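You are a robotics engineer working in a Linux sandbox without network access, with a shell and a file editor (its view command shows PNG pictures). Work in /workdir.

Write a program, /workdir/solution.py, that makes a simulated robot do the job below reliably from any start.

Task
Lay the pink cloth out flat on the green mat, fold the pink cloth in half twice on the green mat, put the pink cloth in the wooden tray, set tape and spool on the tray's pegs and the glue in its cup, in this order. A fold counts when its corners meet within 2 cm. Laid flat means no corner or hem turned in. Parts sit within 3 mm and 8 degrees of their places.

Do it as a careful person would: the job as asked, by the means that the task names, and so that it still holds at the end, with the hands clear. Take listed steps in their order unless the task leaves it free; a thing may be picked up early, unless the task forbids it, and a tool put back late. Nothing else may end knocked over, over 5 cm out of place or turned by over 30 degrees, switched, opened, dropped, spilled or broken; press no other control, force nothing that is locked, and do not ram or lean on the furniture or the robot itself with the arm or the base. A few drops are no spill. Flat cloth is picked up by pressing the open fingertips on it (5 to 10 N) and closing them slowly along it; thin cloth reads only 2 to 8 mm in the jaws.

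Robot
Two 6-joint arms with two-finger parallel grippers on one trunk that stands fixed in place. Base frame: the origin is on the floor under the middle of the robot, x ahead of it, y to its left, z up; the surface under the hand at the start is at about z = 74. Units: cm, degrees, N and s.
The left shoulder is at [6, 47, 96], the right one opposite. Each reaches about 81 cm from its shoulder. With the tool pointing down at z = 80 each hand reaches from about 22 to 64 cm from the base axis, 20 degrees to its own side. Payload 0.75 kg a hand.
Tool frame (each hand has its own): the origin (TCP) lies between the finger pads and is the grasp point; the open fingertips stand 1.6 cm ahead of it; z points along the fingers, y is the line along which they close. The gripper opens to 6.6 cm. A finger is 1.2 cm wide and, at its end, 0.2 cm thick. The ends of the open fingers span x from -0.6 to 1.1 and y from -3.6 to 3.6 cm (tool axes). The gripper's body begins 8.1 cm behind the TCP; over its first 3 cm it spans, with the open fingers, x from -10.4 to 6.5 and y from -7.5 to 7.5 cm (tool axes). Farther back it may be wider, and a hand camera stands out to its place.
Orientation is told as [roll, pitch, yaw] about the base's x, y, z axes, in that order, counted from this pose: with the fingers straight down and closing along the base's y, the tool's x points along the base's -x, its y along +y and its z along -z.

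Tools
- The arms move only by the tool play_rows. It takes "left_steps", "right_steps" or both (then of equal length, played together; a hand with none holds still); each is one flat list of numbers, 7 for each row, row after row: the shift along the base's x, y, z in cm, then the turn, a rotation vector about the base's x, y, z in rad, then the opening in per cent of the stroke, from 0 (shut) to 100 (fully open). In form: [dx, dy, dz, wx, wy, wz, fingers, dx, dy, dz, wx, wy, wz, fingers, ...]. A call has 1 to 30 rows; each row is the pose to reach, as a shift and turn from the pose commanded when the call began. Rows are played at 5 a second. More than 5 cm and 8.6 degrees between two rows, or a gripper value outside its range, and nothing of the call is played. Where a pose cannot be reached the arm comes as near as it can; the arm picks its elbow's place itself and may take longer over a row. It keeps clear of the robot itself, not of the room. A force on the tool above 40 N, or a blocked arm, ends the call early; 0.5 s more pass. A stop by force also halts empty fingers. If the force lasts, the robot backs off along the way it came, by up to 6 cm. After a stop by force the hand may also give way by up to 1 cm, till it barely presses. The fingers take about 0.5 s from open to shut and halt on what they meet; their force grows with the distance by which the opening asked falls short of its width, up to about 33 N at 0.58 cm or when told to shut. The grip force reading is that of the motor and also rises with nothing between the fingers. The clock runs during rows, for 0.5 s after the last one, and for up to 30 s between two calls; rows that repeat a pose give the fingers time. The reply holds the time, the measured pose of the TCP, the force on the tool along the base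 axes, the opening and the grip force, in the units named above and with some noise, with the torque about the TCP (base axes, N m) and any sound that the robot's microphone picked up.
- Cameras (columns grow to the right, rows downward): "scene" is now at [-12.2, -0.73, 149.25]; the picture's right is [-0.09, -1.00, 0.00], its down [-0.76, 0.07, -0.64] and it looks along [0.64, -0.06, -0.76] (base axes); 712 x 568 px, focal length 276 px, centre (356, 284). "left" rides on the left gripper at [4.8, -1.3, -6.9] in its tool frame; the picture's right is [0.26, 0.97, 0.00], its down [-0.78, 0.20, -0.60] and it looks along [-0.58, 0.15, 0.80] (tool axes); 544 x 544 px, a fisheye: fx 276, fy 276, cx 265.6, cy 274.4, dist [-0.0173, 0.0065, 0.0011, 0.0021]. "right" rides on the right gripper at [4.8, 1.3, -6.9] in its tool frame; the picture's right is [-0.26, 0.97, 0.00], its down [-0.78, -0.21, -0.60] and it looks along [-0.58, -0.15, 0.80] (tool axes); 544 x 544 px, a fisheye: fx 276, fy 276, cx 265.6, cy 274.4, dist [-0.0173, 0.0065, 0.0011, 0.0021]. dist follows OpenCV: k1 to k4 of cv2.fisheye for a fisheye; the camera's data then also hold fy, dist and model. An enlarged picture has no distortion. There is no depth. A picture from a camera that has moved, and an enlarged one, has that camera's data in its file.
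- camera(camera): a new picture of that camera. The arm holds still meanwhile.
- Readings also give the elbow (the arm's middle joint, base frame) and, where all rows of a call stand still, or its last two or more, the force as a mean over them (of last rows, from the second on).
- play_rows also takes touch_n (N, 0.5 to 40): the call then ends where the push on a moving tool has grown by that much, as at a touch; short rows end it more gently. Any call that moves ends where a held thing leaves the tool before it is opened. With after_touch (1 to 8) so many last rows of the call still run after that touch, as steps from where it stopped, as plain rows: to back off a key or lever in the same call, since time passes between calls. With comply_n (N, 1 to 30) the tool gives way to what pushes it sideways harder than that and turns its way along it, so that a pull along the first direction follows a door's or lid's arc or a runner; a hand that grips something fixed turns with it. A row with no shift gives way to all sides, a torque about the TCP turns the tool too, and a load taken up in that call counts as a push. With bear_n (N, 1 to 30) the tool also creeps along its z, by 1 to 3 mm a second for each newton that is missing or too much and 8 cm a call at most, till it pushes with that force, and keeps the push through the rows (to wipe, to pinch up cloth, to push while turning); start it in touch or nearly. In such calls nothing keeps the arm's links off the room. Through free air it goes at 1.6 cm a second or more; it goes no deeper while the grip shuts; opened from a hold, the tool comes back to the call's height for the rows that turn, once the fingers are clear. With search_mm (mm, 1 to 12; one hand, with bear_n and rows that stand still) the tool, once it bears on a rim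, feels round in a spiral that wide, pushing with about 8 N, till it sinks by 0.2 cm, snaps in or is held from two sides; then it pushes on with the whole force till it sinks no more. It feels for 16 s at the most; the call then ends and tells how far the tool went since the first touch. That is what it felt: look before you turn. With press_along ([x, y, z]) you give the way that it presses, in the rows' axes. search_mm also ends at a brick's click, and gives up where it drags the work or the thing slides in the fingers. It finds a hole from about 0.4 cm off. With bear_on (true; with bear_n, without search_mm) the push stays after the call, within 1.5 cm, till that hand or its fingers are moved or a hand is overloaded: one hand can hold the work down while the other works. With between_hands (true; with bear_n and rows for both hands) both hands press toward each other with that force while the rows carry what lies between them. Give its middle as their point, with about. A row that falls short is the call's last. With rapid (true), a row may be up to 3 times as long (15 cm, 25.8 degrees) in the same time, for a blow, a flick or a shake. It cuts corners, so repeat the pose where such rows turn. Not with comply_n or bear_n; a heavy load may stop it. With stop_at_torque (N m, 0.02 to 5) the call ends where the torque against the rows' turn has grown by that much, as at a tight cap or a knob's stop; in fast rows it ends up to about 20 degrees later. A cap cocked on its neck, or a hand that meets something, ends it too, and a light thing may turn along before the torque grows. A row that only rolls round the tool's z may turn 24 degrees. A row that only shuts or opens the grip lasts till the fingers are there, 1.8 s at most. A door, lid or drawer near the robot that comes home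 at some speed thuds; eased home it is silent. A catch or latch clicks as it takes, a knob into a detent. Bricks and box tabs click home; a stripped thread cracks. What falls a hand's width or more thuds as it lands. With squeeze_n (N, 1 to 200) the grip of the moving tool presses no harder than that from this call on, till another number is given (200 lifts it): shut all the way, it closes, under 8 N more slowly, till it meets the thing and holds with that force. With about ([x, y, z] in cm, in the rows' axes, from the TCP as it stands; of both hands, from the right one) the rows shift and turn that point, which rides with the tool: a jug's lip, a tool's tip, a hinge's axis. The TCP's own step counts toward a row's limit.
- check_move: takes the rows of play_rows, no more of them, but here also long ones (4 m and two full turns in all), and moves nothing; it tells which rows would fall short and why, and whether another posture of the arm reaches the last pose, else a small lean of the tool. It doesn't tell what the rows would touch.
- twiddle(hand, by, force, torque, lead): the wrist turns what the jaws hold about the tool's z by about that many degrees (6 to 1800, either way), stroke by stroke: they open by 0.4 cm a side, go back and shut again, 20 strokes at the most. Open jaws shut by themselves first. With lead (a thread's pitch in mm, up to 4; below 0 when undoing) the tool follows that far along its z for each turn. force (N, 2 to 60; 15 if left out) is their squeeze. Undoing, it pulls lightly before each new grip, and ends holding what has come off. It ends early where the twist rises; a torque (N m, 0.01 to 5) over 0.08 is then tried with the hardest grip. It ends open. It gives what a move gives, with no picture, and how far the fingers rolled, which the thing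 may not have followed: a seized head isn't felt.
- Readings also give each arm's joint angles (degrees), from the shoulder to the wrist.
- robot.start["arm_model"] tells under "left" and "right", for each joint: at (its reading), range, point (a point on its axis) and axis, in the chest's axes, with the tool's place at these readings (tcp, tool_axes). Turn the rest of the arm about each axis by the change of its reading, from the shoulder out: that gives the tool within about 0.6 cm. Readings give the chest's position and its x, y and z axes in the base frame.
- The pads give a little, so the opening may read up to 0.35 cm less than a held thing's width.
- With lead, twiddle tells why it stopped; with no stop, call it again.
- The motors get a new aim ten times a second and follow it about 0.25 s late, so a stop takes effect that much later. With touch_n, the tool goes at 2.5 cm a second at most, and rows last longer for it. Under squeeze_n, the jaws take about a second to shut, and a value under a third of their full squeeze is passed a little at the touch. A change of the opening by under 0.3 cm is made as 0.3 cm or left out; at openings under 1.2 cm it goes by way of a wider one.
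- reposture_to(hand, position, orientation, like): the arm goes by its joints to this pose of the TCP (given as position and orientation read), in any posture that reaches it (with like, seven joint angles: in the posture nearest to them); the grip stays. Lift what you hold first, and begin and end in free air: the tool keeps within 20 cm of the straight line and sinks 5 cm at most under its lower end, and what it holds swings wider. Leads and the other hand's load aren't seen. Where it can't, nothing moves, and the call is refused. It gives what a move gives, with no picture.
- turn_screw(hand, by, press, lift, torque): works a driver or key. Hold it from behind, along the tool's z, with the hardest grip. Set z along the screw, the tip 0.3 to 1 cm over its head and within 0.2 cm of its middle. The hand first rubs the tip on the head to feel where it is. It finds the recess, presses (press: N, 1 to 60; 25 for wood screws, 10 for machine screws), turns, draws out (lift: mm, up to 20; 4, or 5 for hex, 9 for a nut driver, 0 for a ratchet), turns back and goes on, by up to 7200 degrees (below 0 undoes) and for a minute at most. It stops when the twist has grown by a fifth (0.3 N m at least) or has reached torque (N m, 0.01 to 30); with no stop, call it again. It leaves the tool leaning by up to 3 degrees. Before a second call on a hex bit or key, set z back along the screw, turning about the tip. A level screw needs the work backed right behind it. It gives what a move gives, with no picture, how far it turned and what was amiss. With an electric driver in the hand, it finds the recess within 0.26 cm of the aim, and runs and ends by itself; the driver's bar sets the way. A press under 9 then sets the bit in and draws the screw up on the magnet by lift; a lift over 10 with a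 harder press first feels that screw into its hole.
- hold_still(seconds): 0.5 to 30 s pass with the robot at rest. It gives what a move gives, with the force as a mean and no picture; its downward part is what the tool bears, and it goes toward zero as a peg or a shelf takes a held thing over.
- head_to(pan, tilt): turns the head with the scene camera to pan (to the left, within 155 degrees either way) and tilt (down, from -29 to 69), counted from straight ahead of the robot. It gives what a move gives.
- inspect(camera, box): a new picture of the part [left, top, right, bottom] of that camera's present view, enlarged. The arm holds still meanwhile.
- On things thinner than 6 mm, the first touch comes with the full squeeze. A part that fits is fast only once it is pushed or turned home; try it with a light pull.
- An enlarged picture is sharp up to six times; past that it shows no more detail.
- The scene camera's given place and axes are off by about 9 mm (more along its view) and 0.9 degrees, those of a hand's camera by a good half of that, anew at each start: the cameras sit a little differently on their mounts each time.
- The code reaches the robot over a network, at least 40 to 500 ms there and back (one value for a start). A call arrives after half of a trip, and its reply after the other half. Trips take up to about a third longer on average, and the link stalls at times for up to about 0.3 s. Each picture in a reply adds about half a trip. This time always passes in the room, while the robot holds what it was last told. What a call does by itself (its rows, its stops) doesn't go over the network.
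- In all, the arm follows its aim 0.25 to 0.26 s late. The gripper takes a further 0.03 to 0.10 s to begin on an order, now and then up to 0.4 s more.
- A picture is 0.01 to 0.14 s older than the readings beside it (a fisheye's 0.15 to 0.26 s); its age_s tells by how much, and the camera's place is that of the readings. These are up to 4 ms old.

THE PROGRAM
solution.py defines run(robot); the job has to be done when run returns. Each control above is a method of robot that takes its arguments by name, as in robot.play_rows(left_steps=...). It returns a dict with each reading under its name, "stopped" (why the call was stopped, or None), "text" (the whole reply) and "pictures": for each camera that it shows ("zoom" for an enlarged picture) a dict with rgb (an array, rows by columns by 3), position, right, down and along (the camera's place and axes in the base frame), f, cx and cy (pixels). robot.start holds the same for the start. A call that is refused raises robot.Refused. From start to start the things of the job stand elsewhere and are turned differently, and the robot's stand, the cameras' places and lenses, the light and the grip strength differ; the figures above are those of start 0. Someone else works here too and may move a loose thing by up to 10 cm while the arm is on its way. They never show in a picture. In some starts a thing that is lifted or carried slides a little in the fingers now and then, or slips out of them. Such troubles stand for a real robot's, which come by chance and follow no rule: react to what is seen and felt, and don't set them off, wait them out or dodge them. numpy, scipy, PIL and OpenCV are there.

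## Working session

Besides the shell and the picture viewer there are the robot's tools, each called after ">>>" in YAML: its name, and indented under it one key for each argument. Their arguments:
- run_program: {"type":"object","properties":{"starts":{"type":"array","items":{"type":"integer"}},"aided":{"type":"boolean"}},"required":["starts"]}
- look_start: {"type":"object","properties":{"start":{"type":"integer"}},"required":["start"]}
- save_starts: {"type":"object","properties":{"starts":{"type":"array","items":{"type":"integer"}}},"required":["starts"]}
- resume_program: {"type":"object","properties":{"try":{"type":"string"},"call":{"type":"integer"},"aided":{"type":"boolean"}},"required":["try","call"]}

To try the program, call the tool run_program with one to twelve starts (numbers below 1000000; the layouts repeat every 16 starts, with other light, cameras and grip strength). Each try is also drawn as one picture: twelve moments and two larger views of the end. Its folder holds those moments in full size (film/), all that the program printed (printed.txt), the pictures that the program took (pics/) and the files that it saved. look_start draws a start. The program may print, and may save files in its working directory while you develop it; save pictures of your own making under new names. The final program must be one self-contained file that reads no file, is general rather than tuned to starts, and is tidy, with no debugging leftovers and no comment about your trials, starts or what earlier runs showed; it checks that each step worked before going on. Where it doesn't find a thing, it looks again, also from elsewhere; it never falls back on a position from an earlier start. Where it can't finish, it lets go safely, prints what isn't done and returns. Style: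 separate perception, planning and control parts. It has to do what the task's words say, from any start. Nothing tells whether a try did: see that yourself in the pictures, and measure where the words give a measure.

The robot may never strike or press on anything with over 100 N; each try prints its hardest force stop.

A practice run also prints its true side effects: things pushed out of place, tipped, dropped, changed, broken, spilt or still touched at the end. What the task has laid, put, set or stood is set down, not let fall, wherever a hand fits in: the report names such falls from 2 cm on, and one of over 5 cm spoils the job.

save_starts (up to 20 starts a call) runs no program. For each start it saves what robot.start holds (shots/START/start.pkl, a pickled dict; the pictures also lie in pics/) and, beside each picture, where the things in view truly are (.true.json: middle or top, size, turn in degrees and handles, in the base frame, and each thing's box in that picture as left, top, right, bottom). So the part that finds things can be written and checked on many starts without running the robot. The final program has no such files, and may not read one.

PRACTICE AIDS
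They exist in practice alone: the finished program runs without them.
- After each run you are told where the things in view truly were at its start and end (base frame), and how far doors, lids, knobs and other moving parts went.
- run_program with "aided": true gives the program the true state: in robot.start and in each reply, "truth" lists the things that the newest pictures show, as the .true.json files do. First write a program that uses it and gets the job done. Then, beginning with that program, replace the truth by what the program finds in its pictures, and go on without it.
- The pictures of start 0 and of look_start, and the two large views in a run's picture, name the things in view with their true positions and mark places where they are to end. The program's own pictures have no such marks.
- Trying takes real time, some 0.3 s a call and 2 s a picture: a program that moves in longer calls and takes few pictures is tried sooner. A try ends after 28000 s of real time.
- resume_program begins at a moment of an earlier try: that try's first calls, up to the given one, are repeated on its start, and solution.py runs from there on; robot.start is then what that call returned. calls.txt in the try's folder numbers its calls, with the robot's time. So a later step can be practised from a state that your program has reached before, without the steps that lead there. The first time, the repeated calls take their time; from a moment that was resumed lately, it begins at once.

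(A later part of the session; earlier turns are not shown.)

```bash
cd /workdir; ls -la src dev; wc -l src/*.py; cat dev/build.sh
```

```text
dev:
total 320
drwxr-xr-x  2 agent agent  4096 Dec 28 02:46 .
drwxr-xr-x 10 agent agent  4096 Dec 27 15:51 ..
-rw-r--r--  1 agent agent  2089 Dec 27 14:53 a1.py
-rw-r--r--  1 agent agent   994 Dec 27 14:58 a2.py
-rw-r--r--  1 agent agent  2232 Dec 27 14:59 a3.py
-rw-r--r--  1 agent agent  3462 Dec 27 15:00 a4.py
-rw-r--r--  1 agent agent   979 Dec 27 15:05 a5.py
-rw-r--r--  1 agent agent  1347 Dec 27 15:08 a6.py
-rw-r--r--  1 agent agent   771 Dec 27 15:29 b1.py
-rw-r--r--  1 agent agent  1548 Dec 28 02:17 brief.py
-rwxr-xr-x  1 agent agent   164 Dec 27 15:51 build.sh
-rw-r--r--  1 agent agent  2015 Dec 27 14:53 cam.py
-rw-r--r--  1 agent agent  1390 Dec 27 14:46 e1.py
-rw-r--r--  1 agent agent  1796 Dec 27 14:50 e2.py
-rw-r--r--  1 agent agent  1495 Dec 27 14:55 e3.py
-rw-r--r--  1 agent agent  1490 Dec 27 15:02 e4.py
-rw-r--r--  1 agent agent    26 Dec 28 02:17 f1.py
-rw-r--r--  1 agent agent  2259 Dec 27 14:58 grid.py
-rw-r--r--  1 agent agent   942 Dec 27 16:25 h1.py
-rw-r--r--  1 agent agent  4855 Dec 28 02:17 harness.py
-rw-r--r--  1 agent agent  5059 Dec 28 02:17 hooks.py
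-rwxr-xr-x  1 agent agent   412 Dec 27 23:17 last.sh
-rw-r--r--  1 agent agent  3979 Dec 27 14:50 lib0.py
-rw-r--r--  1 agent agent   623 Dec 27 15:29 load.py
-rw-r--r--  1 agent agent   706 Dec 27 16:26 m1.py
-rw-r--r--  1 agent agent  2771 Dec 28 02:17 mock.py
-rw-r--r--  1 agent agent   660 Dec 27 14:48 mont.py
-rw-r--r--  1 agent agent   666 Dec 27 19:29 p1.py
-rw-r--r--  1 agent agent    95 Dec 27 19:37 p2.py
-rw-r--r--  1 agent agent     0 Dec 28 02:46 queue
-rw-r--r--  1 agent agent    73 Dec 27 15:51 r1.py
-rw-r--r--  1 agent agent 12694 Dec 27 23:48 r10.py
-rw-r--r--  1 agent agent  8030 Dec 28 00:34 r11.py
-rw-r--r--  1 agent agent 33751 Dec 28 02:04 r12.py
-rw-r--r--  1 agent agent  3434 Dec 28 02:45 r13.py
-rw-r--r--  1 agent agent  2091 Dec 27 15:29 r2.py
-rw-r--r--  1 agent agent  3773 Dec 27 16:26 r3.py
-rw-r--r--  1 agent agent 17213 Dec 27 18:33 r4.py
-rw-r--r--  1 agent agent 14534 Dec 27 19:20 r5.py
-rw-r--r--  1 agent agent  8716 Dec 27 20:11 r6.py
-rw-r--r--  1 agent agent  5726 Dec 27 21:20 r7.py
-rw-r--r--  1 agent agent 20398 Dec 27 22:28 r8.py
-rw-r--r--  1 agent agent  9973 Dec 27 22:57 r9.py
-rw-r--r--  1 agent agent  1038 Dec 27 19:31 t1.py
-rw-r--r--  1 agent agent  1674 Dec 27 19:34 t2.py
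-rw-r--r--  1 agent agent  2147 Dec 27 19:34 t3.py
-rw-r--r--  1 agent agent  1228 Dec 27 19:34 t4.py
-rw-r--r--  1 agent agent  1417 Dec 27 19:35 t5.py
-rw-r--r--  1 agent agent  1214 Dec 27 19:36 t6.py
-rw-r--r--  1 agent agent  1583 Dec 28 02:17 t7.py
-rw-r--r--  1 agent agent  1835 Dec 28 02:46 t8.py

src:
total 116
drwxr-xr-x  2 agent agent  4096 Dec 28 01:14 .
drwxr-xr-x 10 agent agent  4096 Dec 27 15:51 ..
-rw-r--r--  1 agent agent 11847 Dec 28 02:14 10_base.py
-rw-r--r--  1 agent agent  7937 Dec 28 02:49 20_cloth_vision.py
-rw-r--r--  1 agent agent  8495 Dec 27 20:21 30_part_vision.py
-rw-r--r--  1 agent agent  7879 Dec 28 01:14 40_arm.py
-rw-r--r--  1 agent agent  7098 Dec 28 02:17 50_plan.py
-rw-r--r--  1 agent agent  3603 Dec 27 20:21 55_part_plan.py
-rw-r--r--  1 agent agent 13283 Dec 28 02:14 60_control.py
-rw-r--r--  1 agent agent 14149 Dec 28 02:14 70_spread.py
-rw-r--r--  1 agent agent 11395 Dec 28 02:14 75_fold.py
-rw-r--r--  1 agent agent  5917 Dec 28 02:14 90_parts.py
-rw-r--r--  1 agent agent  1089 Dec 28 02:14 95_job.py
  298 src/10_base.py
  162 src/20_cloth_vision.py
  174 src/30_part_vision.py
  166 src/40_arm.py
  145 src/50_plan.py
   59 src/55_part_plan.py
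  271 src/60_control.py
  282 src/70_spread.py
  210 src/75_fold.py
  129 src/90_parts.py
   33 src/95_job.py
 1929 total
#!/bin/bash
cd /workdir; cat src/*.py dev/$1.py dev/harness.py > solution.py; python3 -m py_compile solution.py; python3 -m pyflakes solution.py 2>/dev/null | head
```

```bash
cd /workdir; cat src/00*.py src/10*.py src/20*.py
```

```text
"""Spread, fold and stow a cloth, then set tape, spool and glue on the tray's fittings.

Parts: geometry, perception, arm model, planning, control, and the steps of the job.
Units are cm, degrees and N in the base frame; joint angles are in radians.
"""
import copy
import itertools
import math
from typing import NamedTuple

import cv2
import numpy as np
from scipy.optimize import least_squares
from scipy.spatial.transform import Rotation

SIDES = ("left", "right")
OTHER = {"left": "right", "right": "left"}
SIGN = {"left": 1.0, "right": -1.0}
UP = np.array([0.0, 0.0, 1.0])
DOWNWARD = [0, 0, -1]

TABLE_Z = 74.0
MAT_Z = 74.2
MAT_HALF = 23.0                  # the mat's lines are 2 cm apart and end 2 cm inside its edge
CLOTH = 35.0                     # the side of the square cloth
STROKE = 6.6
TIP_AHEAD = 1.6                  # from the TCP to the fingertips
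TIP_CORNER_X = 0.93              # tool x of the fingertip corner that the hand camera sees
TIPS = np.array([0.35, 0.0, TIP_AHEAD])
TOOL_DOWN = np.diag([-1.0, 1.0, -1.0])


class Trouble(Exception):
    """A step did not go as planned and has to be looked at again."""


class Spoilt(Exception):
    """The cloth has lost its shape or place and has to be spread out afresh."""


# ======================================================================== geometry

def norm(v):
    return float(np.linalg.norm(v))


def unit(v):
    return np.asarray(v, float) / max(norm(v), 1e-9)


def wrap(angle, period=360.0):
    return (angle + period / 2) % period - period / 2


def bearing(v):
    return math.degrees(math.atan2(v[1], v[0]))


def toward(angle):
    return np.array([math.cos(math.radians(angle)), math.sin(math.radians(angle))])


def cross2(a, b):
    return a[..., 0] * b[..., 1] - a[..., 1] * b[..., 0]


def at(xy, z):
    return np.array([xy[0], xy[1], z], float)


def turn(axes, angles):
    return Rotation.from_euler(axes, angles, degrees=True).as_matrix()


def turn_by(vector):
    return Rotation.from_rotvec(vector).as_matrix()


def turn_vector(matrix):
    return Rotation.from_matrix(matrix).as_rotvec()


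class Frame(NamedTuple):
    """A place and heading on the table."""
    origin: np.ndarray
    yaw: float

    def to_base(self, local):
        return np.asarray(local, float) @ turn("z", self.yaw)[:2, :2].T + self.origin

    def to_local(self, xy):
        return (np.asarray(xy, float)[..., :2] - self.origin) @ turn("z", self.yaw)[:2, :2]


class View:
    """A picture with its camera's lens and pose."""

    def __init__(self, picture):
        self.rgb = np.ascontiguousarray(picture["rgb"])
        self.p = np.array(picture["position"], float)
        axes = np.array([picture["right"], picture["down"], picture["along"]], float).T
        self.R = Rotation.from_matrix(axes).as_matrix()
        self.f = float(picture["f"])
        self.centre = np.array([picture["cx"], picture["cy"]], float) - 0.5
        fisheye = picture.get("model") == "fisheye"
        self.lens = [*np.asarray(picture["dist"], float)[::-1], 1.0] if fisheye else None

    def posed(self, p, R):
        view = copy.copy(self)
        view.p, view.R = p, R
        return view

    def rays(self, pixels):
        m = (np.asarray(pixels, float) - self.centre) / self.f
        radius = np.maximum(np.linalg.norm(m, axis=-1, keepdims=True), 1e-9)
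        angle = np.arctan(radius)
        if self.lens is not None:
            for _ in range(8):
                angle = radius / np.polyval(self.lens, angle * angle)
        return np.concatenate([m / radius * np.sin(angle), np.cos(angle)], -1) @ self.R.T

    def on_level(self, pixels, z):
        rays = self.rays(pixels)
        return (self.p + rays * ((z - self.p[2]) / np.minimum(rays[..., 2:], -1e-3)))[..., :2]

    def pixels(self, points):
        q = (np.asarray(points, float) - self.p) @ self.R
        if self.lens is None:
            return q[..., :2] / np.maximum(q[..., 2:], 1e-3) * self.f + self.centre
        radius = np.maximum(np.linalg.norm(q[..., :2], axis=-1, keepdims=True), 1e-9)
        angle = np.arctan2(radius, q[..., 2:])
        return q[..., :2] / radius * angle * np.polyval(self.lens, angle * angle) * self.f + self.centre

    def shows(self, points):
        """Which points lie within the picture, and within a fisheye's circle."""
        pixels = self.pixels(points)
        inside = np.all((pixels > 4) & (pixels < np.array(self.rgb.shape[1::-1]) - 5), -1)
        return inside & (self.lens is None or np.linalg.norm(pixels - self.centre, axis=-1) < 1.05 * self.f)

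    def sample(self, image, points):
        uv = self.pixels(points).astype(np.float32)
        return cv2.remap(image, uv[..., 0], uv[..., 1], cv2.INTER_LINEAR)


class TopView:
    """A square of one level, redrawn from above: far is up and left is left."""

    def __init__(self, view, centre, half, z, cell=0.1):
        self.corner, self.cell = np.asarray(centre[:2], float) + half, cell
        steps = np.arange(int(2 * half / cell)) * cell
        x, y = np.meshgrid(self.corner[0] - steps, self.corner[1] - steps, indexing="ij")
        self.points = np.stack([x, y, np.full_like(x, z)], -1)
        self.rgb = view.sample(view.rgb, self.points)

    def to_base(self, pixels):
        return self.corner - np.asarray(pixels, float)[..., ::-1] * self.cell

    def to_pixels(self, xy):
        return ((self.corner - np.asarray(xy, float)[..., :2]) / self.cell)[..., ::-1]


# ======================================================================== perception: mat and fingers

def colour_mask(rgb, hues, saturation, value, blur=1.0):
    """Pixels with a hue (0 to 180, may wrap round) in this range and enough colour and light."""
    h, s, v = cv2.split(cv2.cvtColor(cv2.GaussianBlur(rgb, (0, 0), blur), cv2.COLOR_RGB2HSV))
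    within = (h.astype(int) - hues[0]) % 180 <= (hues[1] - hues[0]) % 180
    return (within & (s >= saturation) & (v >= value)).astype(np.uint8)


def disc(size):
    return cv2.getStructuringElement(cv2.MORPH_ELLIPSE, (size, size))


def largest_contour(mask):
    contours, _ = cv2.findContours(mask, cv2.RETR_EXTERNAL, cv2.CHAIN_APPROX_NONE)
    return max(contours, key=cv2.contourArea) if contours else None


def mat_mask(rgb):
    return cv2.morphologyEx(colour_mask(rgb, (66, 95), 45, 35, 1.5), cv2.MORPH_CLOSE, disc(5))


def line_points(rgb):
    """Points on the mat's bright lines, with the lines' directions, in pixels."""
    light = np.log(cv2.GaussianBlur(rgb[..., :2].astype(np.float32).sum(2), (0, 0), 1.3) + 8)
    gx, gy = (cv2.Sobel(light, cv2.CV_32F, *order) / 8 for order in ((1, 0), (0, 1)))
    xx, xy, yy = (cv2.Sobel(light, cv2.CV_32F, *order) / 4 for order in ((2, 0), (1, 1), (0, 2)))
    spread = np.hypot((xx - yy) / 2, xy)
    across, along = (xx + yy) / 2 - spread, (xx + yy) / 2 + spread
    angle = 0.5 * np.arctan2(-2 * xy, yy - xx)
    offset = -(gx * np.cos(angle) + gy * np.sin(angle)) / np.minimum(across, -1e-6)
    crest = (across < -0.008) & (np.abs(along) < -0.25 * across) & (np.abs(offset) < 0.55)
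    v, u = np.nonzero(crest & (cv2.erode(mat_mask(rgb), disc(11)) > 0))
    keep = slice(None, None, max(1, len(u) // 2000))
    v, u = v[keep], u[keep]
    normal = np.c_[np.cos(angle[v, u]), np.sin(angle[v, u])]
    return np.c_[u, v] + normal * offset[v, u][:, None], normal[:, ::-1] * [1, -1]


def fit_grid(view, yaw, rough):
    """Camera pose from the mat's lines.

    Returns the camera's axes in the mat's frame, its place over the mat's middle modulo the
    2 cm pitch, and its height; None if too few lines fit. With rough, the given axes may be
    several degrees off.
    """
    pixels, tangents = line_points(view.rgb)
    to_mat = turn("z", -yaw)
    rays = view.rays(pixels) @ to_mat.T
    planes = np.cross(rays, view.rays(pixels + tangents) @ to_mat.T)
    steep = rays[:, 2] < -0.4
    rays, planes = rays[steep], planes[steep] / np.linalg.norm(planes[steep], axis=1, keepdims=True)
    if len(rays) < 150:
        return None

    def slant(w):
        turned = planes @ turn_by(w).T
        return turned[:, :2][np.arange(len(turned)), np.abs(turned[:, :2]).argmin(1)]

    w = np.zeros(3)
    for scale in (0.1, 0.03) if rough else ():
        w = least_squares(lambda w: np.r_[slant(w), 0.3 * w], w, loss="cauchy", f_scale=scale).x
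    straight = np.abs(slant(w)) < 0.12
    axis = np.abs((planes @ turn_by(w).T)[straight, :2]).argmax(1)
    rays = rays[straight]
    if min(axis.sum(), (1 - axis).sum()) < 50:
        return None
    weight = rays[:, 2] ** 2

    def slopes(w):
        turned = rays @ turn_by(w).T
        return turned[np.arange(len(rays)), axis] / -turned[:, 2]

    def misses(x):
        return wrap(x[5] * slopes(x[:3]) + x[3:5][axis] + 1.0, 2.0) * weight

    height = view.p[2] - MAT_Z
    heights = height + np.arange(-1.0, 1.0, 0.015) * (2.5 + 0.03 * height)
    waves = np.exp(1j * np.pi * heights[:, None] * slopes(w)) * weight
    sums = np.stack([waves[:, axis == k].sum(1) for k in (0, 1)], 1)
    best = np.abs(sums).sum(1).argmax()
    x = np.r_[w, 1.0 - np.angle(sums[best]) / np.pi, heights[best]]
    for scale in (0.2, 0.05):
        x = least_squares(misses, x, loss="cauchy", f_scale=scale).x
    if np.mean(np.abs(misses(x)) / weight < 0.15) < 0.8:
        return None
    return turn_by(x[:3]) @ to_mat @ view.R, x[3:5], x[5]


def find_mat(view):
    """The mat's frame, from its far and side edges: the robot may hide the near one."""
    top = TopView(view, (50.0, 0.0), 60.0, MAT_Z, 0.15)
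    contour = largest_contour(cv2.morphologyEx(mat_mask(top.rgb), cv2.MORPH_OPEN, disc(15)))
    if contour is None or cv2.contourArea(contour) * top.cell ** 2 < 1.5 * MAT_HALF ** 2:
        return None
    edge = top.to_base(contour[:, 0]).astype(np.float32)
    box = cv2.boxPoints(cv2.minAreaRect(edge))
    axes = Frame(np.zeros(2), wrap(bearing(box[1] - box[0]), 90.0))
    local = axes.to_local(edge)
    middle = [local[:, 0].max() - MAT_HALF, (local[:, 1].max() + local[:, 1].min()) / 2]
    return Frame(axes.to_base(middle), axes.yaw)


def locate_on_mat(view, mat):
    """The view with the camera pose that the mat's lines and edges give, or None."""
    fit = fit_grid(view, mat.yaw, rough=True)
    if fit is None:
        return None
    R, phase, height = fit
    guess = mat.to_local(view.p)
    guess = guess + wrap(phase - guess, 2.0)
    pixels = np.mgrid[4:view.rgb.shape[1]:4, 4:view.rgb.shape[0]:4].reshape(2, -1).T
    green = mat_mask(view.rgb)[pixels[:, 1], pixels[:, 0]] > 0
    lit = green | (view.rgb[pixels[:, 1], pixels[:, 0]].max(1) > 45)
    ground = view.posed(at(guess, height), R).on_level(pixels[lit], 0.0)
    shifts = np.array(list(itertools.product((-4.0, -2.0, 0.0, 2.0, 4.0), repeat=2)))
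    wrong = [np.sum((np.abs(ground + s).max(1) < MAT_HALF) != green[lit]) + 3 * s @ s for s in shifts]
    place = mat.to_base(guess + shifts[np.argmin(wrong)])
    return view.posed(at(place, MAT_Z + height), turn("z", mat.yaw) @ R)


def find_fingertips(view):
    """Pixels of the two open fingertips' corners; the view is posed in the tool frame."""
    light = np.log(cv2.GaussianBlur(view.rgb[..., 1], (0, 0), 0.8).astype(np.float32) + 12)
    light = np.clip((light - 2.4) * 80, 0, 255).astype(np.uint8)
    tips = []
    for sign in (-1, 1):
        corner = np.array([TIP_CORNER_X, sign * STROKE / 2, TIP_AHEAD])
        start = view.pixels(corner).round().astype(int) - 55
        window = light[start[1]:start[1] + 110, start[0]:start[0] + 110]
        _, dark = cv2.threshold(window, 0, 1, cv2.THRESH_BINARY_INV + cv2.THRESH_OTSU)
        edge = largest_contour(dark)[:, 0] + start
        outward = unit(view.pixels(corner + [0.1, -0.05 * sign, 0.05]) - view.pixels(corner))
        reach = edge @ outward
        tips.append(edge[reach > reach.max() - 1.0].mean(0) + 1.5 * outward)
    return np.array(tips)


# ======================================================================== perception: cloth

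CLOTH_Z = MAT_Z + 0.3


class Corner(NamedTuple):
    xy: np.ndarray
    inward: np.ndarray
    angle: float


def cloth_mask(rgb):
    return cv2.morphologyEx(colour_mask(rgb, (156, 3), 45, 70), cv2.MORPH_OPEN, disc(3))


def wrinkle_map(top):
    """From 0 where the cloth's shade is even to 1 at wrinkles and at the edges of layers; NaN off the cloth."""
    inside = cv2.erode(cloth_mask(top.rgb), disc(7)).astype(np.float32)
    shade = np.log(top.rgb[..., 1:].mean(2, dtype=np.float32) + 10.0)
    shade = cv2.GaussianBlur(shade * inside, (0, 0), 2.0) / np.maximum(cv2.GaussianBlur(inside, (0, 0), 2.0), 1e-3)
    return np.where(inside > 0, np.clip((np.hypot(*np.gradient(shade, top.cell)) - 0.05) / 0.12, 0.0, 1.0), np.nan)


class Outline:
    """The cloth's silhouette on the table, as evenly spaced points, counter-clockwise."""
    PITCH = 0.2

    def __init__(self, points, top):
        self.top, self.wrinkles = top, None
        if cv2.contourArea(points.astype(np.float32), oriented=True) < 0:
            points = points[::-1]
        loop = np.vstack([points, points[:1]])
        run = np.r_[0.0, np.cumsum(np.linalg.norm(np.diff(loop, axis=0), axis=1))]
        steps = np.arange(0.0, run[-1], self.PITCH)
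        self.points = np.c_[np.interp(steps, run, loop[:, 0]), np.interp(steps, run, loop[:, 1])]
        self.area = cv2.contourArea(self.points.astype(np.float32))
        self.middle = cv2.minAreaRect(self.points.astype(np.float32))[0] * np.ones(2)

    def depth(self, xy):
        """How far inside the outline a point lies; below zero outside."""
        return cv2.pointPolygonTest(self.points.astype(np.float32), (float(xy[0]), float(xy[1])), True)

    def roughness(self, points, margin):
        """The share of wrinkled cloth between these points and within a margin round them."""
        if self.wrinkles is None:
            self.wrinkles = wrinkle_map(self.top)
        ring = np.array([margin * toward(angle) for angle in range(0, 360, 45)])
        hull = cv2.convexHull(self.top.to_pixels(np.vstack([point + ring for point in points])).astype(np.int32))
        values = self.wrinkles[cv2.fillConvexPoly(np.zeros(self.wrinkles.shape, np.uint8), hull, 1) > 0]
        return float(np.nanmean(values)) if np.isfinite(values).any() else 1.0

    def legs(self, length):
        k = int(length / self.PITCH)
        return np.roll(self.points, -k, 0) - self.points, np.roll(self.points, k, 0) - self.points

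    def angles(self, length):
        ahead, behind = self.legs(length)
        return np.degrees(np.arctan2(cross2(ahead, behind), (ahead * behind).sum(1))) % 360.0

    def corner_at(self, index):
        ahead = self.legs(3.5)[0][index]
        angle = self.angles(3.5)[index]
        return Corner(self.points[index], toward(bearing(ahead) + angle / 2), angle)

    def corners(self, widest=135.0):
        angles = (self.angles(1.2) + self.angles(2.6)) / 2
        least = np.min([np.roll(angles, k) for k in range(-10, 11)], 0)
        return [self.corner_at(i) for i in np.nonzero((angles == least) & (angles < widest))[0]]

    def farthest(self, score):
        """The corner at the point with the highest score."""
        return self.corner_at(int(np.argmax(score(self.points))))

    def holds(self, other, margin):
        """Whether another outline lies within this one, but for a margin."""
        return min(self.depth(point) for point in other.points[::5]) > -margin


def find_cloth(view, centre, half, z=CLOTH_Z):
    top = TopView(view, centre, half, z)
    contour = largest_contour(cloth_mask(top.rgb))
    if contour is None or cv2.contourArea(contour) * top.cell ** 2 < 40.0:
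        return None
    return Outline(top.to_base(cv2.approxPolyDP(contour, 1.0, True)[:, 0]), top)


class Hem(NamedTuple):
    """Two corners that look like the ends of one hem; the cloth lies to the left of the way between them."""
    first: Corner
    second: Corner
    doubt: float


def find_hems(outline):
    hems = []
    for first, second in itertools.permutations(outline.corners(), 2):
        chord = second.xy - first.xy
        outside = cross2(outline.points - first.xy, unit(chord)).max()
        slants = (wrap(bearing(first.inward) - bearing(chord) - 45.0),
                  wrap(bearing(second.inward) - bearing(chord) - 135.0))
        inside = -outline.depth(first.xy + chord / 2)
        if CLOTH - 11.0 < norm(chord) < CLOTH + 2.5 and max(outside, inside) < 4.5 and max(np.abs(slants)) < 45.0:
            doubt = (abs(norm(chord) - CLOTH) + outside + max(inside, 0.0) + sum(np.abs(slants)) / 15.0
                     + (abs(first.angle - 90.0) + abs(second.angle - 90.0)) / 15.0)
            hems.append(Hem(first, second, doubt))
    return sorted(hems, key=lambda hem: hem.doubt)


def hem_line(hem):
    """A point on a hem near its start, and the hem's direction; the corners themselves may be curled."""
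    n = len(hem)
    if n < 40:
        return None
    return np.median(hem[12:min(45, n // 2)], 0), unit(hem[-n // 4:-n // 10].mean(0) - hem[n // 10:n // 4].mean(0))


def crossing(first, second, default):
    if first is None or second is None or abs(cross2(first[1], second[1])) < 0.5:
        return default
    return first[0] + first[1] * cross2(second[0] - first[0], second[1]) / cross2(first[1], second[1])


class Sheet:
    """An outline taken as a rectangle: its corners are far left, near left, near right and far right."""
    DIAGONALS = np.array([[1, 1], [-1, 1], [-1, -1], [1, -1]])

    def __init__(self, outline, frame):
        self.outline = outline
        local = frame.to_local(outline.points)
        ends = np.array([np.argmax(local @ way) for way in self.DIAGONALS])
        hems = np.split(np.roll(outline.points, -ends[0], 0), (ends[1:] - ends[0]) % len(local))
        self.corners = np.array([crossing(hem_line(hems[k - 1][::-1]), hem_line(hems[k]), outline.points[ends[k]])
                                 for k in range(4)])
        chords = np.roll(self.corners, -1, 0) - self.corners
        self.middles = self.corners + chords / 2                  # left, near, right, far
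        self.inwards = np.array([toward(bearing(chord) + 90.0) for chord in chords])
        self.sides = np.linalg.norm(chords, axis=1)
        self.diagonals = np.linalg.norm(self.corners[:2] - self.corners[2:], axis=1)
        self.chamfers = np.array([-outline.depth(corner) for corner in self.corners])
        self.dents = np.array([((hem[15:-15] - middle) @ inward).max(initial=0.0)
                               for hem, middle, inward in zip(hems, self.middles, self.inwards)])
        self.extent = np.abs(local).max()
        self.cover = outline.area / CLOTH ** 2

    def edge_middle(self, k):
        """The point of the outline half way between two corners."""
        offsets = self.outline.points - self.middles[k]
        score = np.abs(cross2(self.inwards[k], offsets)) + 0.1 * np.abs(offsets @ self.inwards[k])
        return self.middles[k] + self.inwards[k] * (offsets[score.argmin()] @ self.inwards[k])

    def flaw_as_open(self):
        """The worst departure from an open, flat cloth; up to 1 is good."""
        return max((1.0 - self.cover) / 0.05, (CLOTH - self.sides.min()) / 1.3, self.dents.max() / 1.3,
                   (CLOTH * math.sqrt(2) - self.diagonals.min()) / 1.8, self.chamfers.max() / 1.4)

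    def flaw_as_folded(self, folds):
        """The worst departure from a cloth folded this often; a layer that misses its mate makes a side longer."""
        long = (self.sides > self.sides.mean()) & (folds == 1)
        excess = self.sides - np.where(long, CLOTH, CLOTH / 2)
        return max(excess.max() / 1.0, -excess.min() / 1.8, abs(self.diagonals[0] - self.diagonals[1]) / 2.5,
                   self.dents.max() / 1.5, self.chamfers.max() / 1.8, abs(self.cover * 2 ** folds - 1.0) / 0.09)cat: 'src/00*.py': No such file or directory
```

```bash
cd /workdir; cat src/40*.py src/50*.py src/55*.py
```

```text
# ======================================================================== arm model

class Place(NamedTuple):
    """Where a hand is to be: its fingertips, its front's heading, and the fingers' tilt to the front and left."""
    p: np.ndarray
    heading: float
    tilt: float = 0.0
    roll: float = 0.0

    def moved(self, shift):
        return self._replace(p=self.p + shift)

    def at_height(self, z):
        return self._replace(p=at(self.p, z))


class Arm:
    """Kinematics of one arm, and the errors of its readings as learnt from views of the mat."""

    # Joint zeros (6), give under gravity (3), base shift (3), camera shift (3) and turn (3).
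    USUAL = np.r_[np.radians([0, 1.0, -1.2, 0, 0, 0, -0.6, 1.9, 0.0]), np.zeros(9)]
    SPREAD = np.r_[np.radians([1.5, 1, 1, 4, 3, 4, 0.3, 0.4, 0.3]), 1.5, 1.5, 0.3, 0.7, 0.7, 0.9,
                   np.radians([0.4, 0.4, 0.4])]
    FRICTION = np.radians([0.22, 0.68, 0.52, 0.3, 0.42, 0.28])
    WRIST_REACH = 58.3
    MOST_SPIN = 145.0

    def __init__(self, side, start):
        model = start["arm_model"][side]
        points = np.array(model["point"], float)
        self.shoulder = np.array(start["chest position"], float) + points[1]
        self.upper, self.fore = norm(points[3] - points[1]), norm(points[5] - points[3])
        self.hand = norm(np.array(model["tcp"]) - points[5])
        self.side = side
        p, R = self.read_pose(start)
        camera = View(start["pictures"][side])
        self.mount_p, self.mount_R = R.T @ (camera.p - p), R.T @ camera.R
        self.errors = self.USUAL.copy()
        self.sightings, self.tip_rays = [], []

    def read_pose(self, reply):
        return (np.array(reply[self.side + "_position"], float),
                turn("xyz", reply[self.side + "_orientation"]) @ TOOL_DOWN)

    def forward(self, q):
        q = np.asarray(q, float)
        waist, upper, fore = q[..., 0], q[..., 1], q[..., 1] + q[..., 2]
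        R = (Rotation.from_euler("ZY", np.stack([waist, fore], -1))
             * Rotation.from_euler("ZYZ", q[..., 3:])).as_matrix()
        out = self.upper * np.sin(upper) + self.fore * np.sin(fore)
        rise = self.upper * np.cos(upper) + self.fore * np.cos(fore)
        wrist = self.shoulder + np.stack([out * np.cos(waist), out * np.sin(waist), rise], -1)
        return wrist + self.hand * R[..., 2], R

    def inverse(self, p, R):
        wrist = p - self.hand * R[:, 2] - self.shoulder
        a, b = self.upper, self.fore
        d = min(norm(wrist), a + b - 0.3)
        waist = math.atan2(wrist[1], wrist[0])
        upper = math.atan2(norm(wrist[:2]), wrist[2]) - math.acos((a * a + d * d - b * b) / (2 * a * d))
        elbow = math.pi - math.acos((a * a + b * b - d * d) / (2 * a * b))
        forearm = Rotation.from_euler("ZY", [waist, upper + elbow])
        return np.r_[waist, upper, elbow, (forearm.inv() * Rotation.from_matrix(R)).as_euler("ZYZ")]

    def deviation(self, q, errors):
        """True minus read joint angles."""
        fore = q[..., 1] + q[..., 2]
        hand = 8.0 * np.sin(fore + q[..., 4])
        elbow = self.fore * np.sin(fore) + hand
        shoulder = self.upper * np.sin(q[..., 1]) + elbow
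        zero = np.zeros_like(hand)
        give = np.stack([zero, errors[6] * shoulder, errors[7] * elbow, zero, errors[8] * hand, zero], -1)
        return errors[:6] + give / 50.0

    def true_pose(self, q, errors=None):
        errors = self.errors if errors is None else errors
        p, R = self.forward(q + self.deviation(q, errors))
        return p + errors[9:12], R

    def camera_pose(self, q, errors):
        p, R = self.true_pose(q, errors)
        return p + R @ (self.mount_p + errors[12:15]), R @ turn_by(errors[15:]) @ self.mount_R

    def joints_for(self, place):
        """The joint readings at which the hand truly is at this place."""
        R = self.rotation(place)
        q = self.inverse(place.p - R @ TIPS - self.errors[9:12], R)
        return q - self.deviation(q, self.errors)

    def joints_at(self, view):
        R = view.R @ self.mount_R.T
        return self.inverse(view.p - R @ self.mount_p, R)

    def corrected(self, view):
        return view.posed(*self.camera_pose(self.joints_at(view), self.errors))

    def learn_fingertips(self, view):
        in_tool = view.posed(self.mount_p, self.mount_R)
        self.tip_rays.append(in_tool.rays(find_fingertips(in_tool)))

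    def learn(self, view, located):
        """Take in one picture whose true camera pose is known, and fit the errors anew."""
        self.sightings.append((self.joints_at(view), located.p, located.R))
        q, places, axes = (np.array(column) for column in zip(*self.sightings))
        tips = np.array([[TIP_CORNER_X, sign * STROKE / 2, TIP_AHEAD] for sign in (-1, 1)])
        rays = np.median(self.tip_rays, 0) if self.tip_rays else np.zeros((2, 3))

        def misfit(x):
            errors = self.USUAL + x * self.SPREAD
            p, R = self.camera_pose(q, errors)
            tip_miss = np.cross(rays @ turn_by(errors[15:]).T, tips - self.mount_p - errors[12:15])
            return np.r_[(p - places).ravel() / 0.06, turn_vector(R @ axes.transpose(0, 2, 1)).ravel() / 0.002,
                         tip_miss.ravel() / 0.03, x]

        start = (self.errors - self.USUAL) / self.SPREAD
        self.errors = self.USUAL + least_squares(misfit, start, loss="soft_l1", f_scale=3.0).x * self.SPREAD

    def azimuth(self, p):
        return bearing(np.asarray(p[:2]) - self.shoulder[:2])

    def spin(self, p, heading):
        return wrap(heading - self.azimuth(p))

    def track(self, start, end, turning, count):
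        """Joint readings along a straight way on which the hand turns by this much against the arm."""
        places = []
        for u in np.linspace(0.0, 1.0, count):
            p = start.p + u * (end.p - start.p)
            heading = self.azimuth(p) + self.spin(start.p, start.heading) + u * turning
            places.append(Place(p, heading, *(start[2:] + u * np.subtract(end[2:], start[2:]))))
        return np.unwrap([self.joints_for(place) for place in places], axis=0)

    def way_round(self, start, end):
        """The turn from one heading to another that keeps the last joint within its range."""
        short = wrap(self.spin(end.p, end.heading) - self.spin(start.p, start.heading))
        last = self.track(start, end, short, 5)[-1, 5]
        return short if abs(last) <= math.pi else short + math.copysign(360.0, last)

    def allowed(self, place):
        """The place with the nearest heading that the wrist's last joint can take."""
        spin = np.clip(self.spin(place.p, place.heading), -self.MOST_SPIN, self.MOST_SPIN)
        return place._replace(heading=self.azimuth(place.p) + spin)

    def overreach(self, p, fingers):
        """How far the wrist would be beyond its reach with the fingers pointing this way."""
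        wrist = p - (self.hand + TIP_AHEAD) * fingers - self.errors[9:12]
        return np.linalg.norm(wrist - self.shoulder, axis=-1) - self.WRIST_REACH

    def rotation(self, place):
        """The tool's axes at a place, leaning outward by as much as the reach demands."""
        R = turn("ZYX", [place.heading, -place.tilt, place.roll]) @ TOOL_DOWN
        if self.overreach(place.p, R[:, 2]) <= 0:
            return R
        axis = at(toward(self.azimuth(place.p) - 90.0), 0.0)
        leans = turn_by(np.radians(np.arange(0.0, 85.0, 0.5))[:, None] * axis) @ R
        beyond = np.maximum(self.overreach(place.p, leans[:, :, 2]), 0.0)
        return leans[beyond.argmin()]

    def level_tilt(self, p, heading):
        """The least tilt that reaches p with both fingertips equally high, or None."""
        for tilt in sorted(range(-34, 45, 2), key=abs):
            if self.overreach(p, turn("ZY", [heading, -tilt]) @ -UP) <= -0.2:
                return float(tilt)
        return None



# ======================================================================== planning: cloth

PINCH_WIDTH = 6.2
HEM_INSET = 2.4                  # from a hem to the fingertips that pinch along it
CORNER_BERTH = 8.0               # a pinch that is nearer to a corner leaves it curled
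END_BERTH = 10.0                 # from the end of an open cloth to the pinches on its side hems


class Spot(NamedTuple):
    """A point just inside an edge of the cloth, and the way inward from that edge."""
    xy: np.ndarray
    inward: np.ndarray


def spot_beside(outline, corner, way, distance, inset=HEM_INSET):
    """The spot this far along the edge that leaves a corner counter-clockwise (1) or clockwise (-1)."""
    edge = np.roll(outline.points, -np.linalg.norm(outline.points - corner.xy, axis=1).argmin(), 0)[::way]
    lengths = np.linalg.norm(edge - corner.xy, axis=1)
    ends = np.array([edge[np.argmax(lengths > distance + k * PINCH_WIDTH / 2)] for k in (-1, 1)])
    inward = toward(bearing(ends[1] - ends[0]) + way * 90.0)
    shift = max(np.arange(1.0, 6.0, 0.1),
                key=lambda s: min(inset, *(outline.depth(end + s * inward) for end in ends)) - 0.1 * s)
    return Spot(ends.mean(0) + shift * inward, inward)


def spots_beside(outline, corners, inset=HEM_INSET, across=None):
    """The spots next to these corners; of each corner's two, that whose edge runs more across a direction is first."""
    spots = []
    for corner in corners:
        pair = [spot_beside(outline, corner, way, CORNER_BERTH, inset) for way in (1, -1)]
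        if across is not None:
            pair.sort(key=lambda spot: -abs(spot.inward @ unit(across - corner.xy)))
        spots += pair
    return spots


def standing_on(xy, heading, tilt):
    """The place at which the fingertips' lowest edge touches the mat at this point."""
    edge = turn("ZY", [heading, -tilt]) @ TOOL_DOWN @ [0.55 * np.clip(tilt / 6.0, -1.0, 1.0), 0.0, 0.0]
    return Place(at(xy, MAT_Z) - edge, heading, tilt)


def plan_touch(arm, xy, heading):
    """The most upright place with both fingertips on the mat about this point, or None if it is out of reach."""
    tilt = arm.level_tilt(at(xy, MAT_Z + 3.0), heading)
    if tilt is None or abs(arm.spin(xy, heading)) > Arm.MOST_SPIN:
        return None
    return standing_on(xy, heading, tilt)


def plan_pinch(arm, spot, swings=(0, 180, 20, -20, 160, -160)):
    """The place for a pinch that closes along the spot's edge, or None; the hand faces inward if it can."""
    options = [(abs(place.tilt) + abs(arm.spin(place.p, place.heading)) / 4.0 + 8.0 * rank, place)
               for rank, swing in enumerate(swings)
               if (place := plan_touch(arm, spot.xy, bearing(spot.inward) + swing))]
    return min(options, key=lambda option: option[0])[1] if options else None


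def heap_corners(outline):
    """Corners of a heap; sharp ones that stand out come first."""
    corners = outline.corners(150.0) or [outline.farthest(lambda p: -p[:, 0])]
    return sorted(corners, key=lambda c: max(c.angle, 55.0) - 3.0 * norm(c.xy - outline.middle))


def far_tip(outline, grip):
    return outline.farthest(lambda p: np.linalg.norm(p - grip, axis=1))


def trailing_corners(outline, grip, other):
    """Corners of a cloth laid down from two hands; those next to the first hand's corner come first."""
    along = unit(other - grip)
    depth = np.abs(cross2(along, outline.points - grip))

    def rank(corner):
        offset = corner.xy - grip
        return (-abs(cross2(along, offset)) + 0.35 * (offset @ along) + max(corner.angle - 100.0, 0.0) / 15.0
                + 2.0 * max(norm(offset) - CLOTH + 1.0, 0.0))

    corners = [c for c in outline.corners(155.0) if norm(c.xy - grip) > 17.0
               and abs(cross2(along, c.xy - grip)) > 0.6 * depth.max()]
    return sorted(corners, key=rank)


class End(NamedTuple):
    """One end of an open cloth: the bearing that it faces, and each hand's spot on a side hem."""
    facing: float
    spots: dict


def reachable_ends(outline, arms, avoid=None):
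    """The ends that both hands can take; clear and near ones come first, one that faces the bearing to avoid last."""
    ends = []
    for hem in find_hems(outline) if outline.area > 0.45 * CLOTH ** 2 else ():
        facing = wrap(bearing(hem.second.xy - hem.first.xy) - 90.0)
        spots = [spot_beside(outline, hem.first, -1, END_BERTH), spot_beside(outline, hem.second, 1, END_BERTH)]
        spots = dict(zip(SIDES, spots[::-1] if abs(facing) < 60.0 else spots))
        if (hem.doubt < 11.0 and norm(spots["left"].xy - spots["right"].xy) > 22.5
                and all(plan_pinch(arms[side], spot) for side, spot in spots.items())):
            avoided = avoid is not None and abs(wrap(facing - avoid)) < 45.0
            awkward = np.interp(abs(facing), (20.0, 90.0, 160.0), (0.8, 5.0, 0.0))
            ends.append((hem.doubt + 4.0 * avoided + awkward, End(facing, spots)))
    return [end for _, end in sorted(ends, key=lambda option: option[0])]


def room_on_mat(mat, handy, half_size):
    """The middle, nearest to a handy point, for a thing that is to lie well within the mat."""
    room = MAT_HALF - 2.5 - np.asarray(half_size)
    return mat.to_base(np.clip(mat.to_local(handy), -room, room))


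def plan_pull(sheet, mat, way, goal):
    """Where each hand presses by a corner of the near (-1) or far (1) end, and where it slides to.

    The slide takes up the cloth's slack, and draws it on toward the goal for its middle.
    """
    corners = mat.to_local(sheet.corners)
    held, free = (corners[[1, 2]], corners[[0, 3]])[::-way]
    goal = mat.to_local(goal)
    taut = (way * free[:, 0]).max() + CLOTH
    end = min(max(taut + 1.2, way * goal[0] + CLOTH / 2), MAT_HALF - 0.5)
    middle = free[:, 1].mean() + np.clip(goal[1] - free[:, 1].mean(), -1.0, 1.0) * min(max(end - taut, 0.0) / 4.0, 2.0)
    slides = {}
    for side, corner in zip(SIDES, held):
        inward = np.array([-1.7 * way, -1.8 * SIGN[side]])
        target = np.array([way * end, middle + SIGN[side] * (CLOTH / 2 + 0.7)])
        start = max((mat.to_base(corner + k * inward) for k in (1.0, 1.3, 1.6, 2.0)),
                    key=lambda xy: min(sheet.outline.depth(xy), 1.3))
        slides[side] = start, start + mat.to_base(target) - mat.to_base(corner)
    return slides


def scoop_place(arm, point, inward, roll, width):
    """The hand, leaning back, with its lower fingertip just over the table before this point of an edge."""
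    place = Place(at(point - 1.3 * inward, MAT_Z + 0.7), bearing(inward) - 90.0, 0.0, roll)
    R = arm.rotation(place)
    return place.moved(R[:, 1] * np.sign(R[2, 1]) * width / 2 + 0.6 * abs(R[2, 0]) * UP)


def sideways_place(side, p, heading, lean, phase=0.0):
    """A hand that leans to its own side, and is turned about its fingers by phase, its top going forward."""
    R = turn("ZYX", [heading, 0.0, -SIGN[side] * lean]) @ TOOL_DOWN @ turn("z", -SIGN[side] * phase)
    heading, pitch, roll = Rotation.from_matrix(R @ TOOL_DOWN).as_euler("ZYX", degrees=True)
    return Place(p, heading, -pitch, roll)


# ======================================================================== planning: parts

class Room:
    """What stands about the tray, for telling how clear of it a hand and its load stay."""
    DECK = (19.3, 83.6)          # the robot's own deck ends at this x, and is this high

    def __init__(self, arm, tray, standing):
        self.arm, self.tray = arm, tray
        self.posts = [(foot, part.radius, foot[2] + part.height) for part, foot in standing.items()]
        self.posts += [(tray.to_base(part.seat), radius, TRAY_Z + part.lip) for part, radius in zip(PARTS, (1.2, 0.5, 2.3))]
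        self.posts.append((arm.shoulder, 9.0, arm.shoulder[2]))

    def clearance(self, points):
        z = points[:, 2]
        gaps = [np.maximum(np.linalg.norm(points[:, :2] - xy[:2], axis=1) - radius, z - top) for xy, radius, top in self.posts]
        gaps.append(np.maximum(np.abs(self.tray.to_local(points)).max(1) - TRAY_HALF, z - TRAY_RIM_Z))
        gaps.append(np.maximum(points[:, 0] - self.DECK[0], z - self.DECK[1]))
        return float(np.min(gaps))

    def hand_clearance(self, place, opening):
        fingers = [(x * (0.65 + 0.28 * h), side * (opening / 2 + thick * min(0.25 + 0.38 * h, 2.6)), -h)
                   for h in (0.0, 1.2, 2.5, 4.0, 6.0, 8.0) for x in (-1, 0, 1) for side in (-1, 1) for thick in (0, 1)]
        body = [(x, y * half, -9.7) for x, half in ((-10.7, 3.0), (-7.0, 4.0), (-3.0, 7.5), (0.0, 7.5), (3.0, 7.5))
                for y in (-1.0, -0.5, 0.0, 0.5, 1.0)]
        camera = [(x, y, -7.5) for x in (4.0, 6.2) for y in (-3.0, 0.0, 3.0)]
        return self.clearance(place.p + np.array(fingers + body + camera) @ self.arm.rotation(place).T)

    def grasp(self, part, foot):
        """The grasp from above that stays clearest, is little tilted and needs little turning afterwards."""
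        def merit(place):
            clearance = min(self.hand_clearance(place.moved(rise * UP), grasp_opening(part)) for rise in (0.0, 2.0, 4.0))
            return min(clearance, 1.3) - abs(place.tilt) / 60.0 - abs(place.heading - self.tray.yaw) / 200.0

        places = [Place(foot + part.grip * UP, heading, tilt) for heading in range(-105, 106, 15) for tilt in (0, -10, -20)]
        return max(places, key=merit)

    def route(self, part, start, end):
        """Places that take a held part round whatever stands between, staying low for as long as they can."""
        def clearance(path):
            ring = np.array([at(part.radius * toward(a), z - part.grip) for a in range(0, 360, 30) for z in (0.0, part.height)])
            places = [Place(*(np.add(m, u * np.subtract(n, m)) for m, n in zip(a, b)))
                      for a, b in zip([start] + path, path) for u in np.linspace(0.1, 1.0, 10)]
            return min(min(self.clearance(place.p + ring), self.hand_clearance(place, 2 * part.radius)) for place in places)

        way, options = unit((end.p - start.p)[:2]), []
        for level, aside, back in itertools.product((0.0, 1.5, 7.0), (0.0, 4.0, -4.0, 8.0, -8.0), (5.5, 11.0)):
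            via = end._replace(p=at(end.p[:2] - back * way + aside * way[::-1] * [-1, 1], end.p[2] + level))
            for rise in (start.p[2] + 1.3, via.p[2]):
                path = [start.at_height(rise), via._replace(heading=(start.heading + end.heading) / 2), end.moved(level * UP), end]
                options.append((clearance(path[:3]), path))
                if options[-1][0] > 0.3:
                    return path
        return max(options, key=lambda option: option[0])[1]


def grasp_opening(part):
    return min(2 * part.radius + 1.7, STROKE)
```

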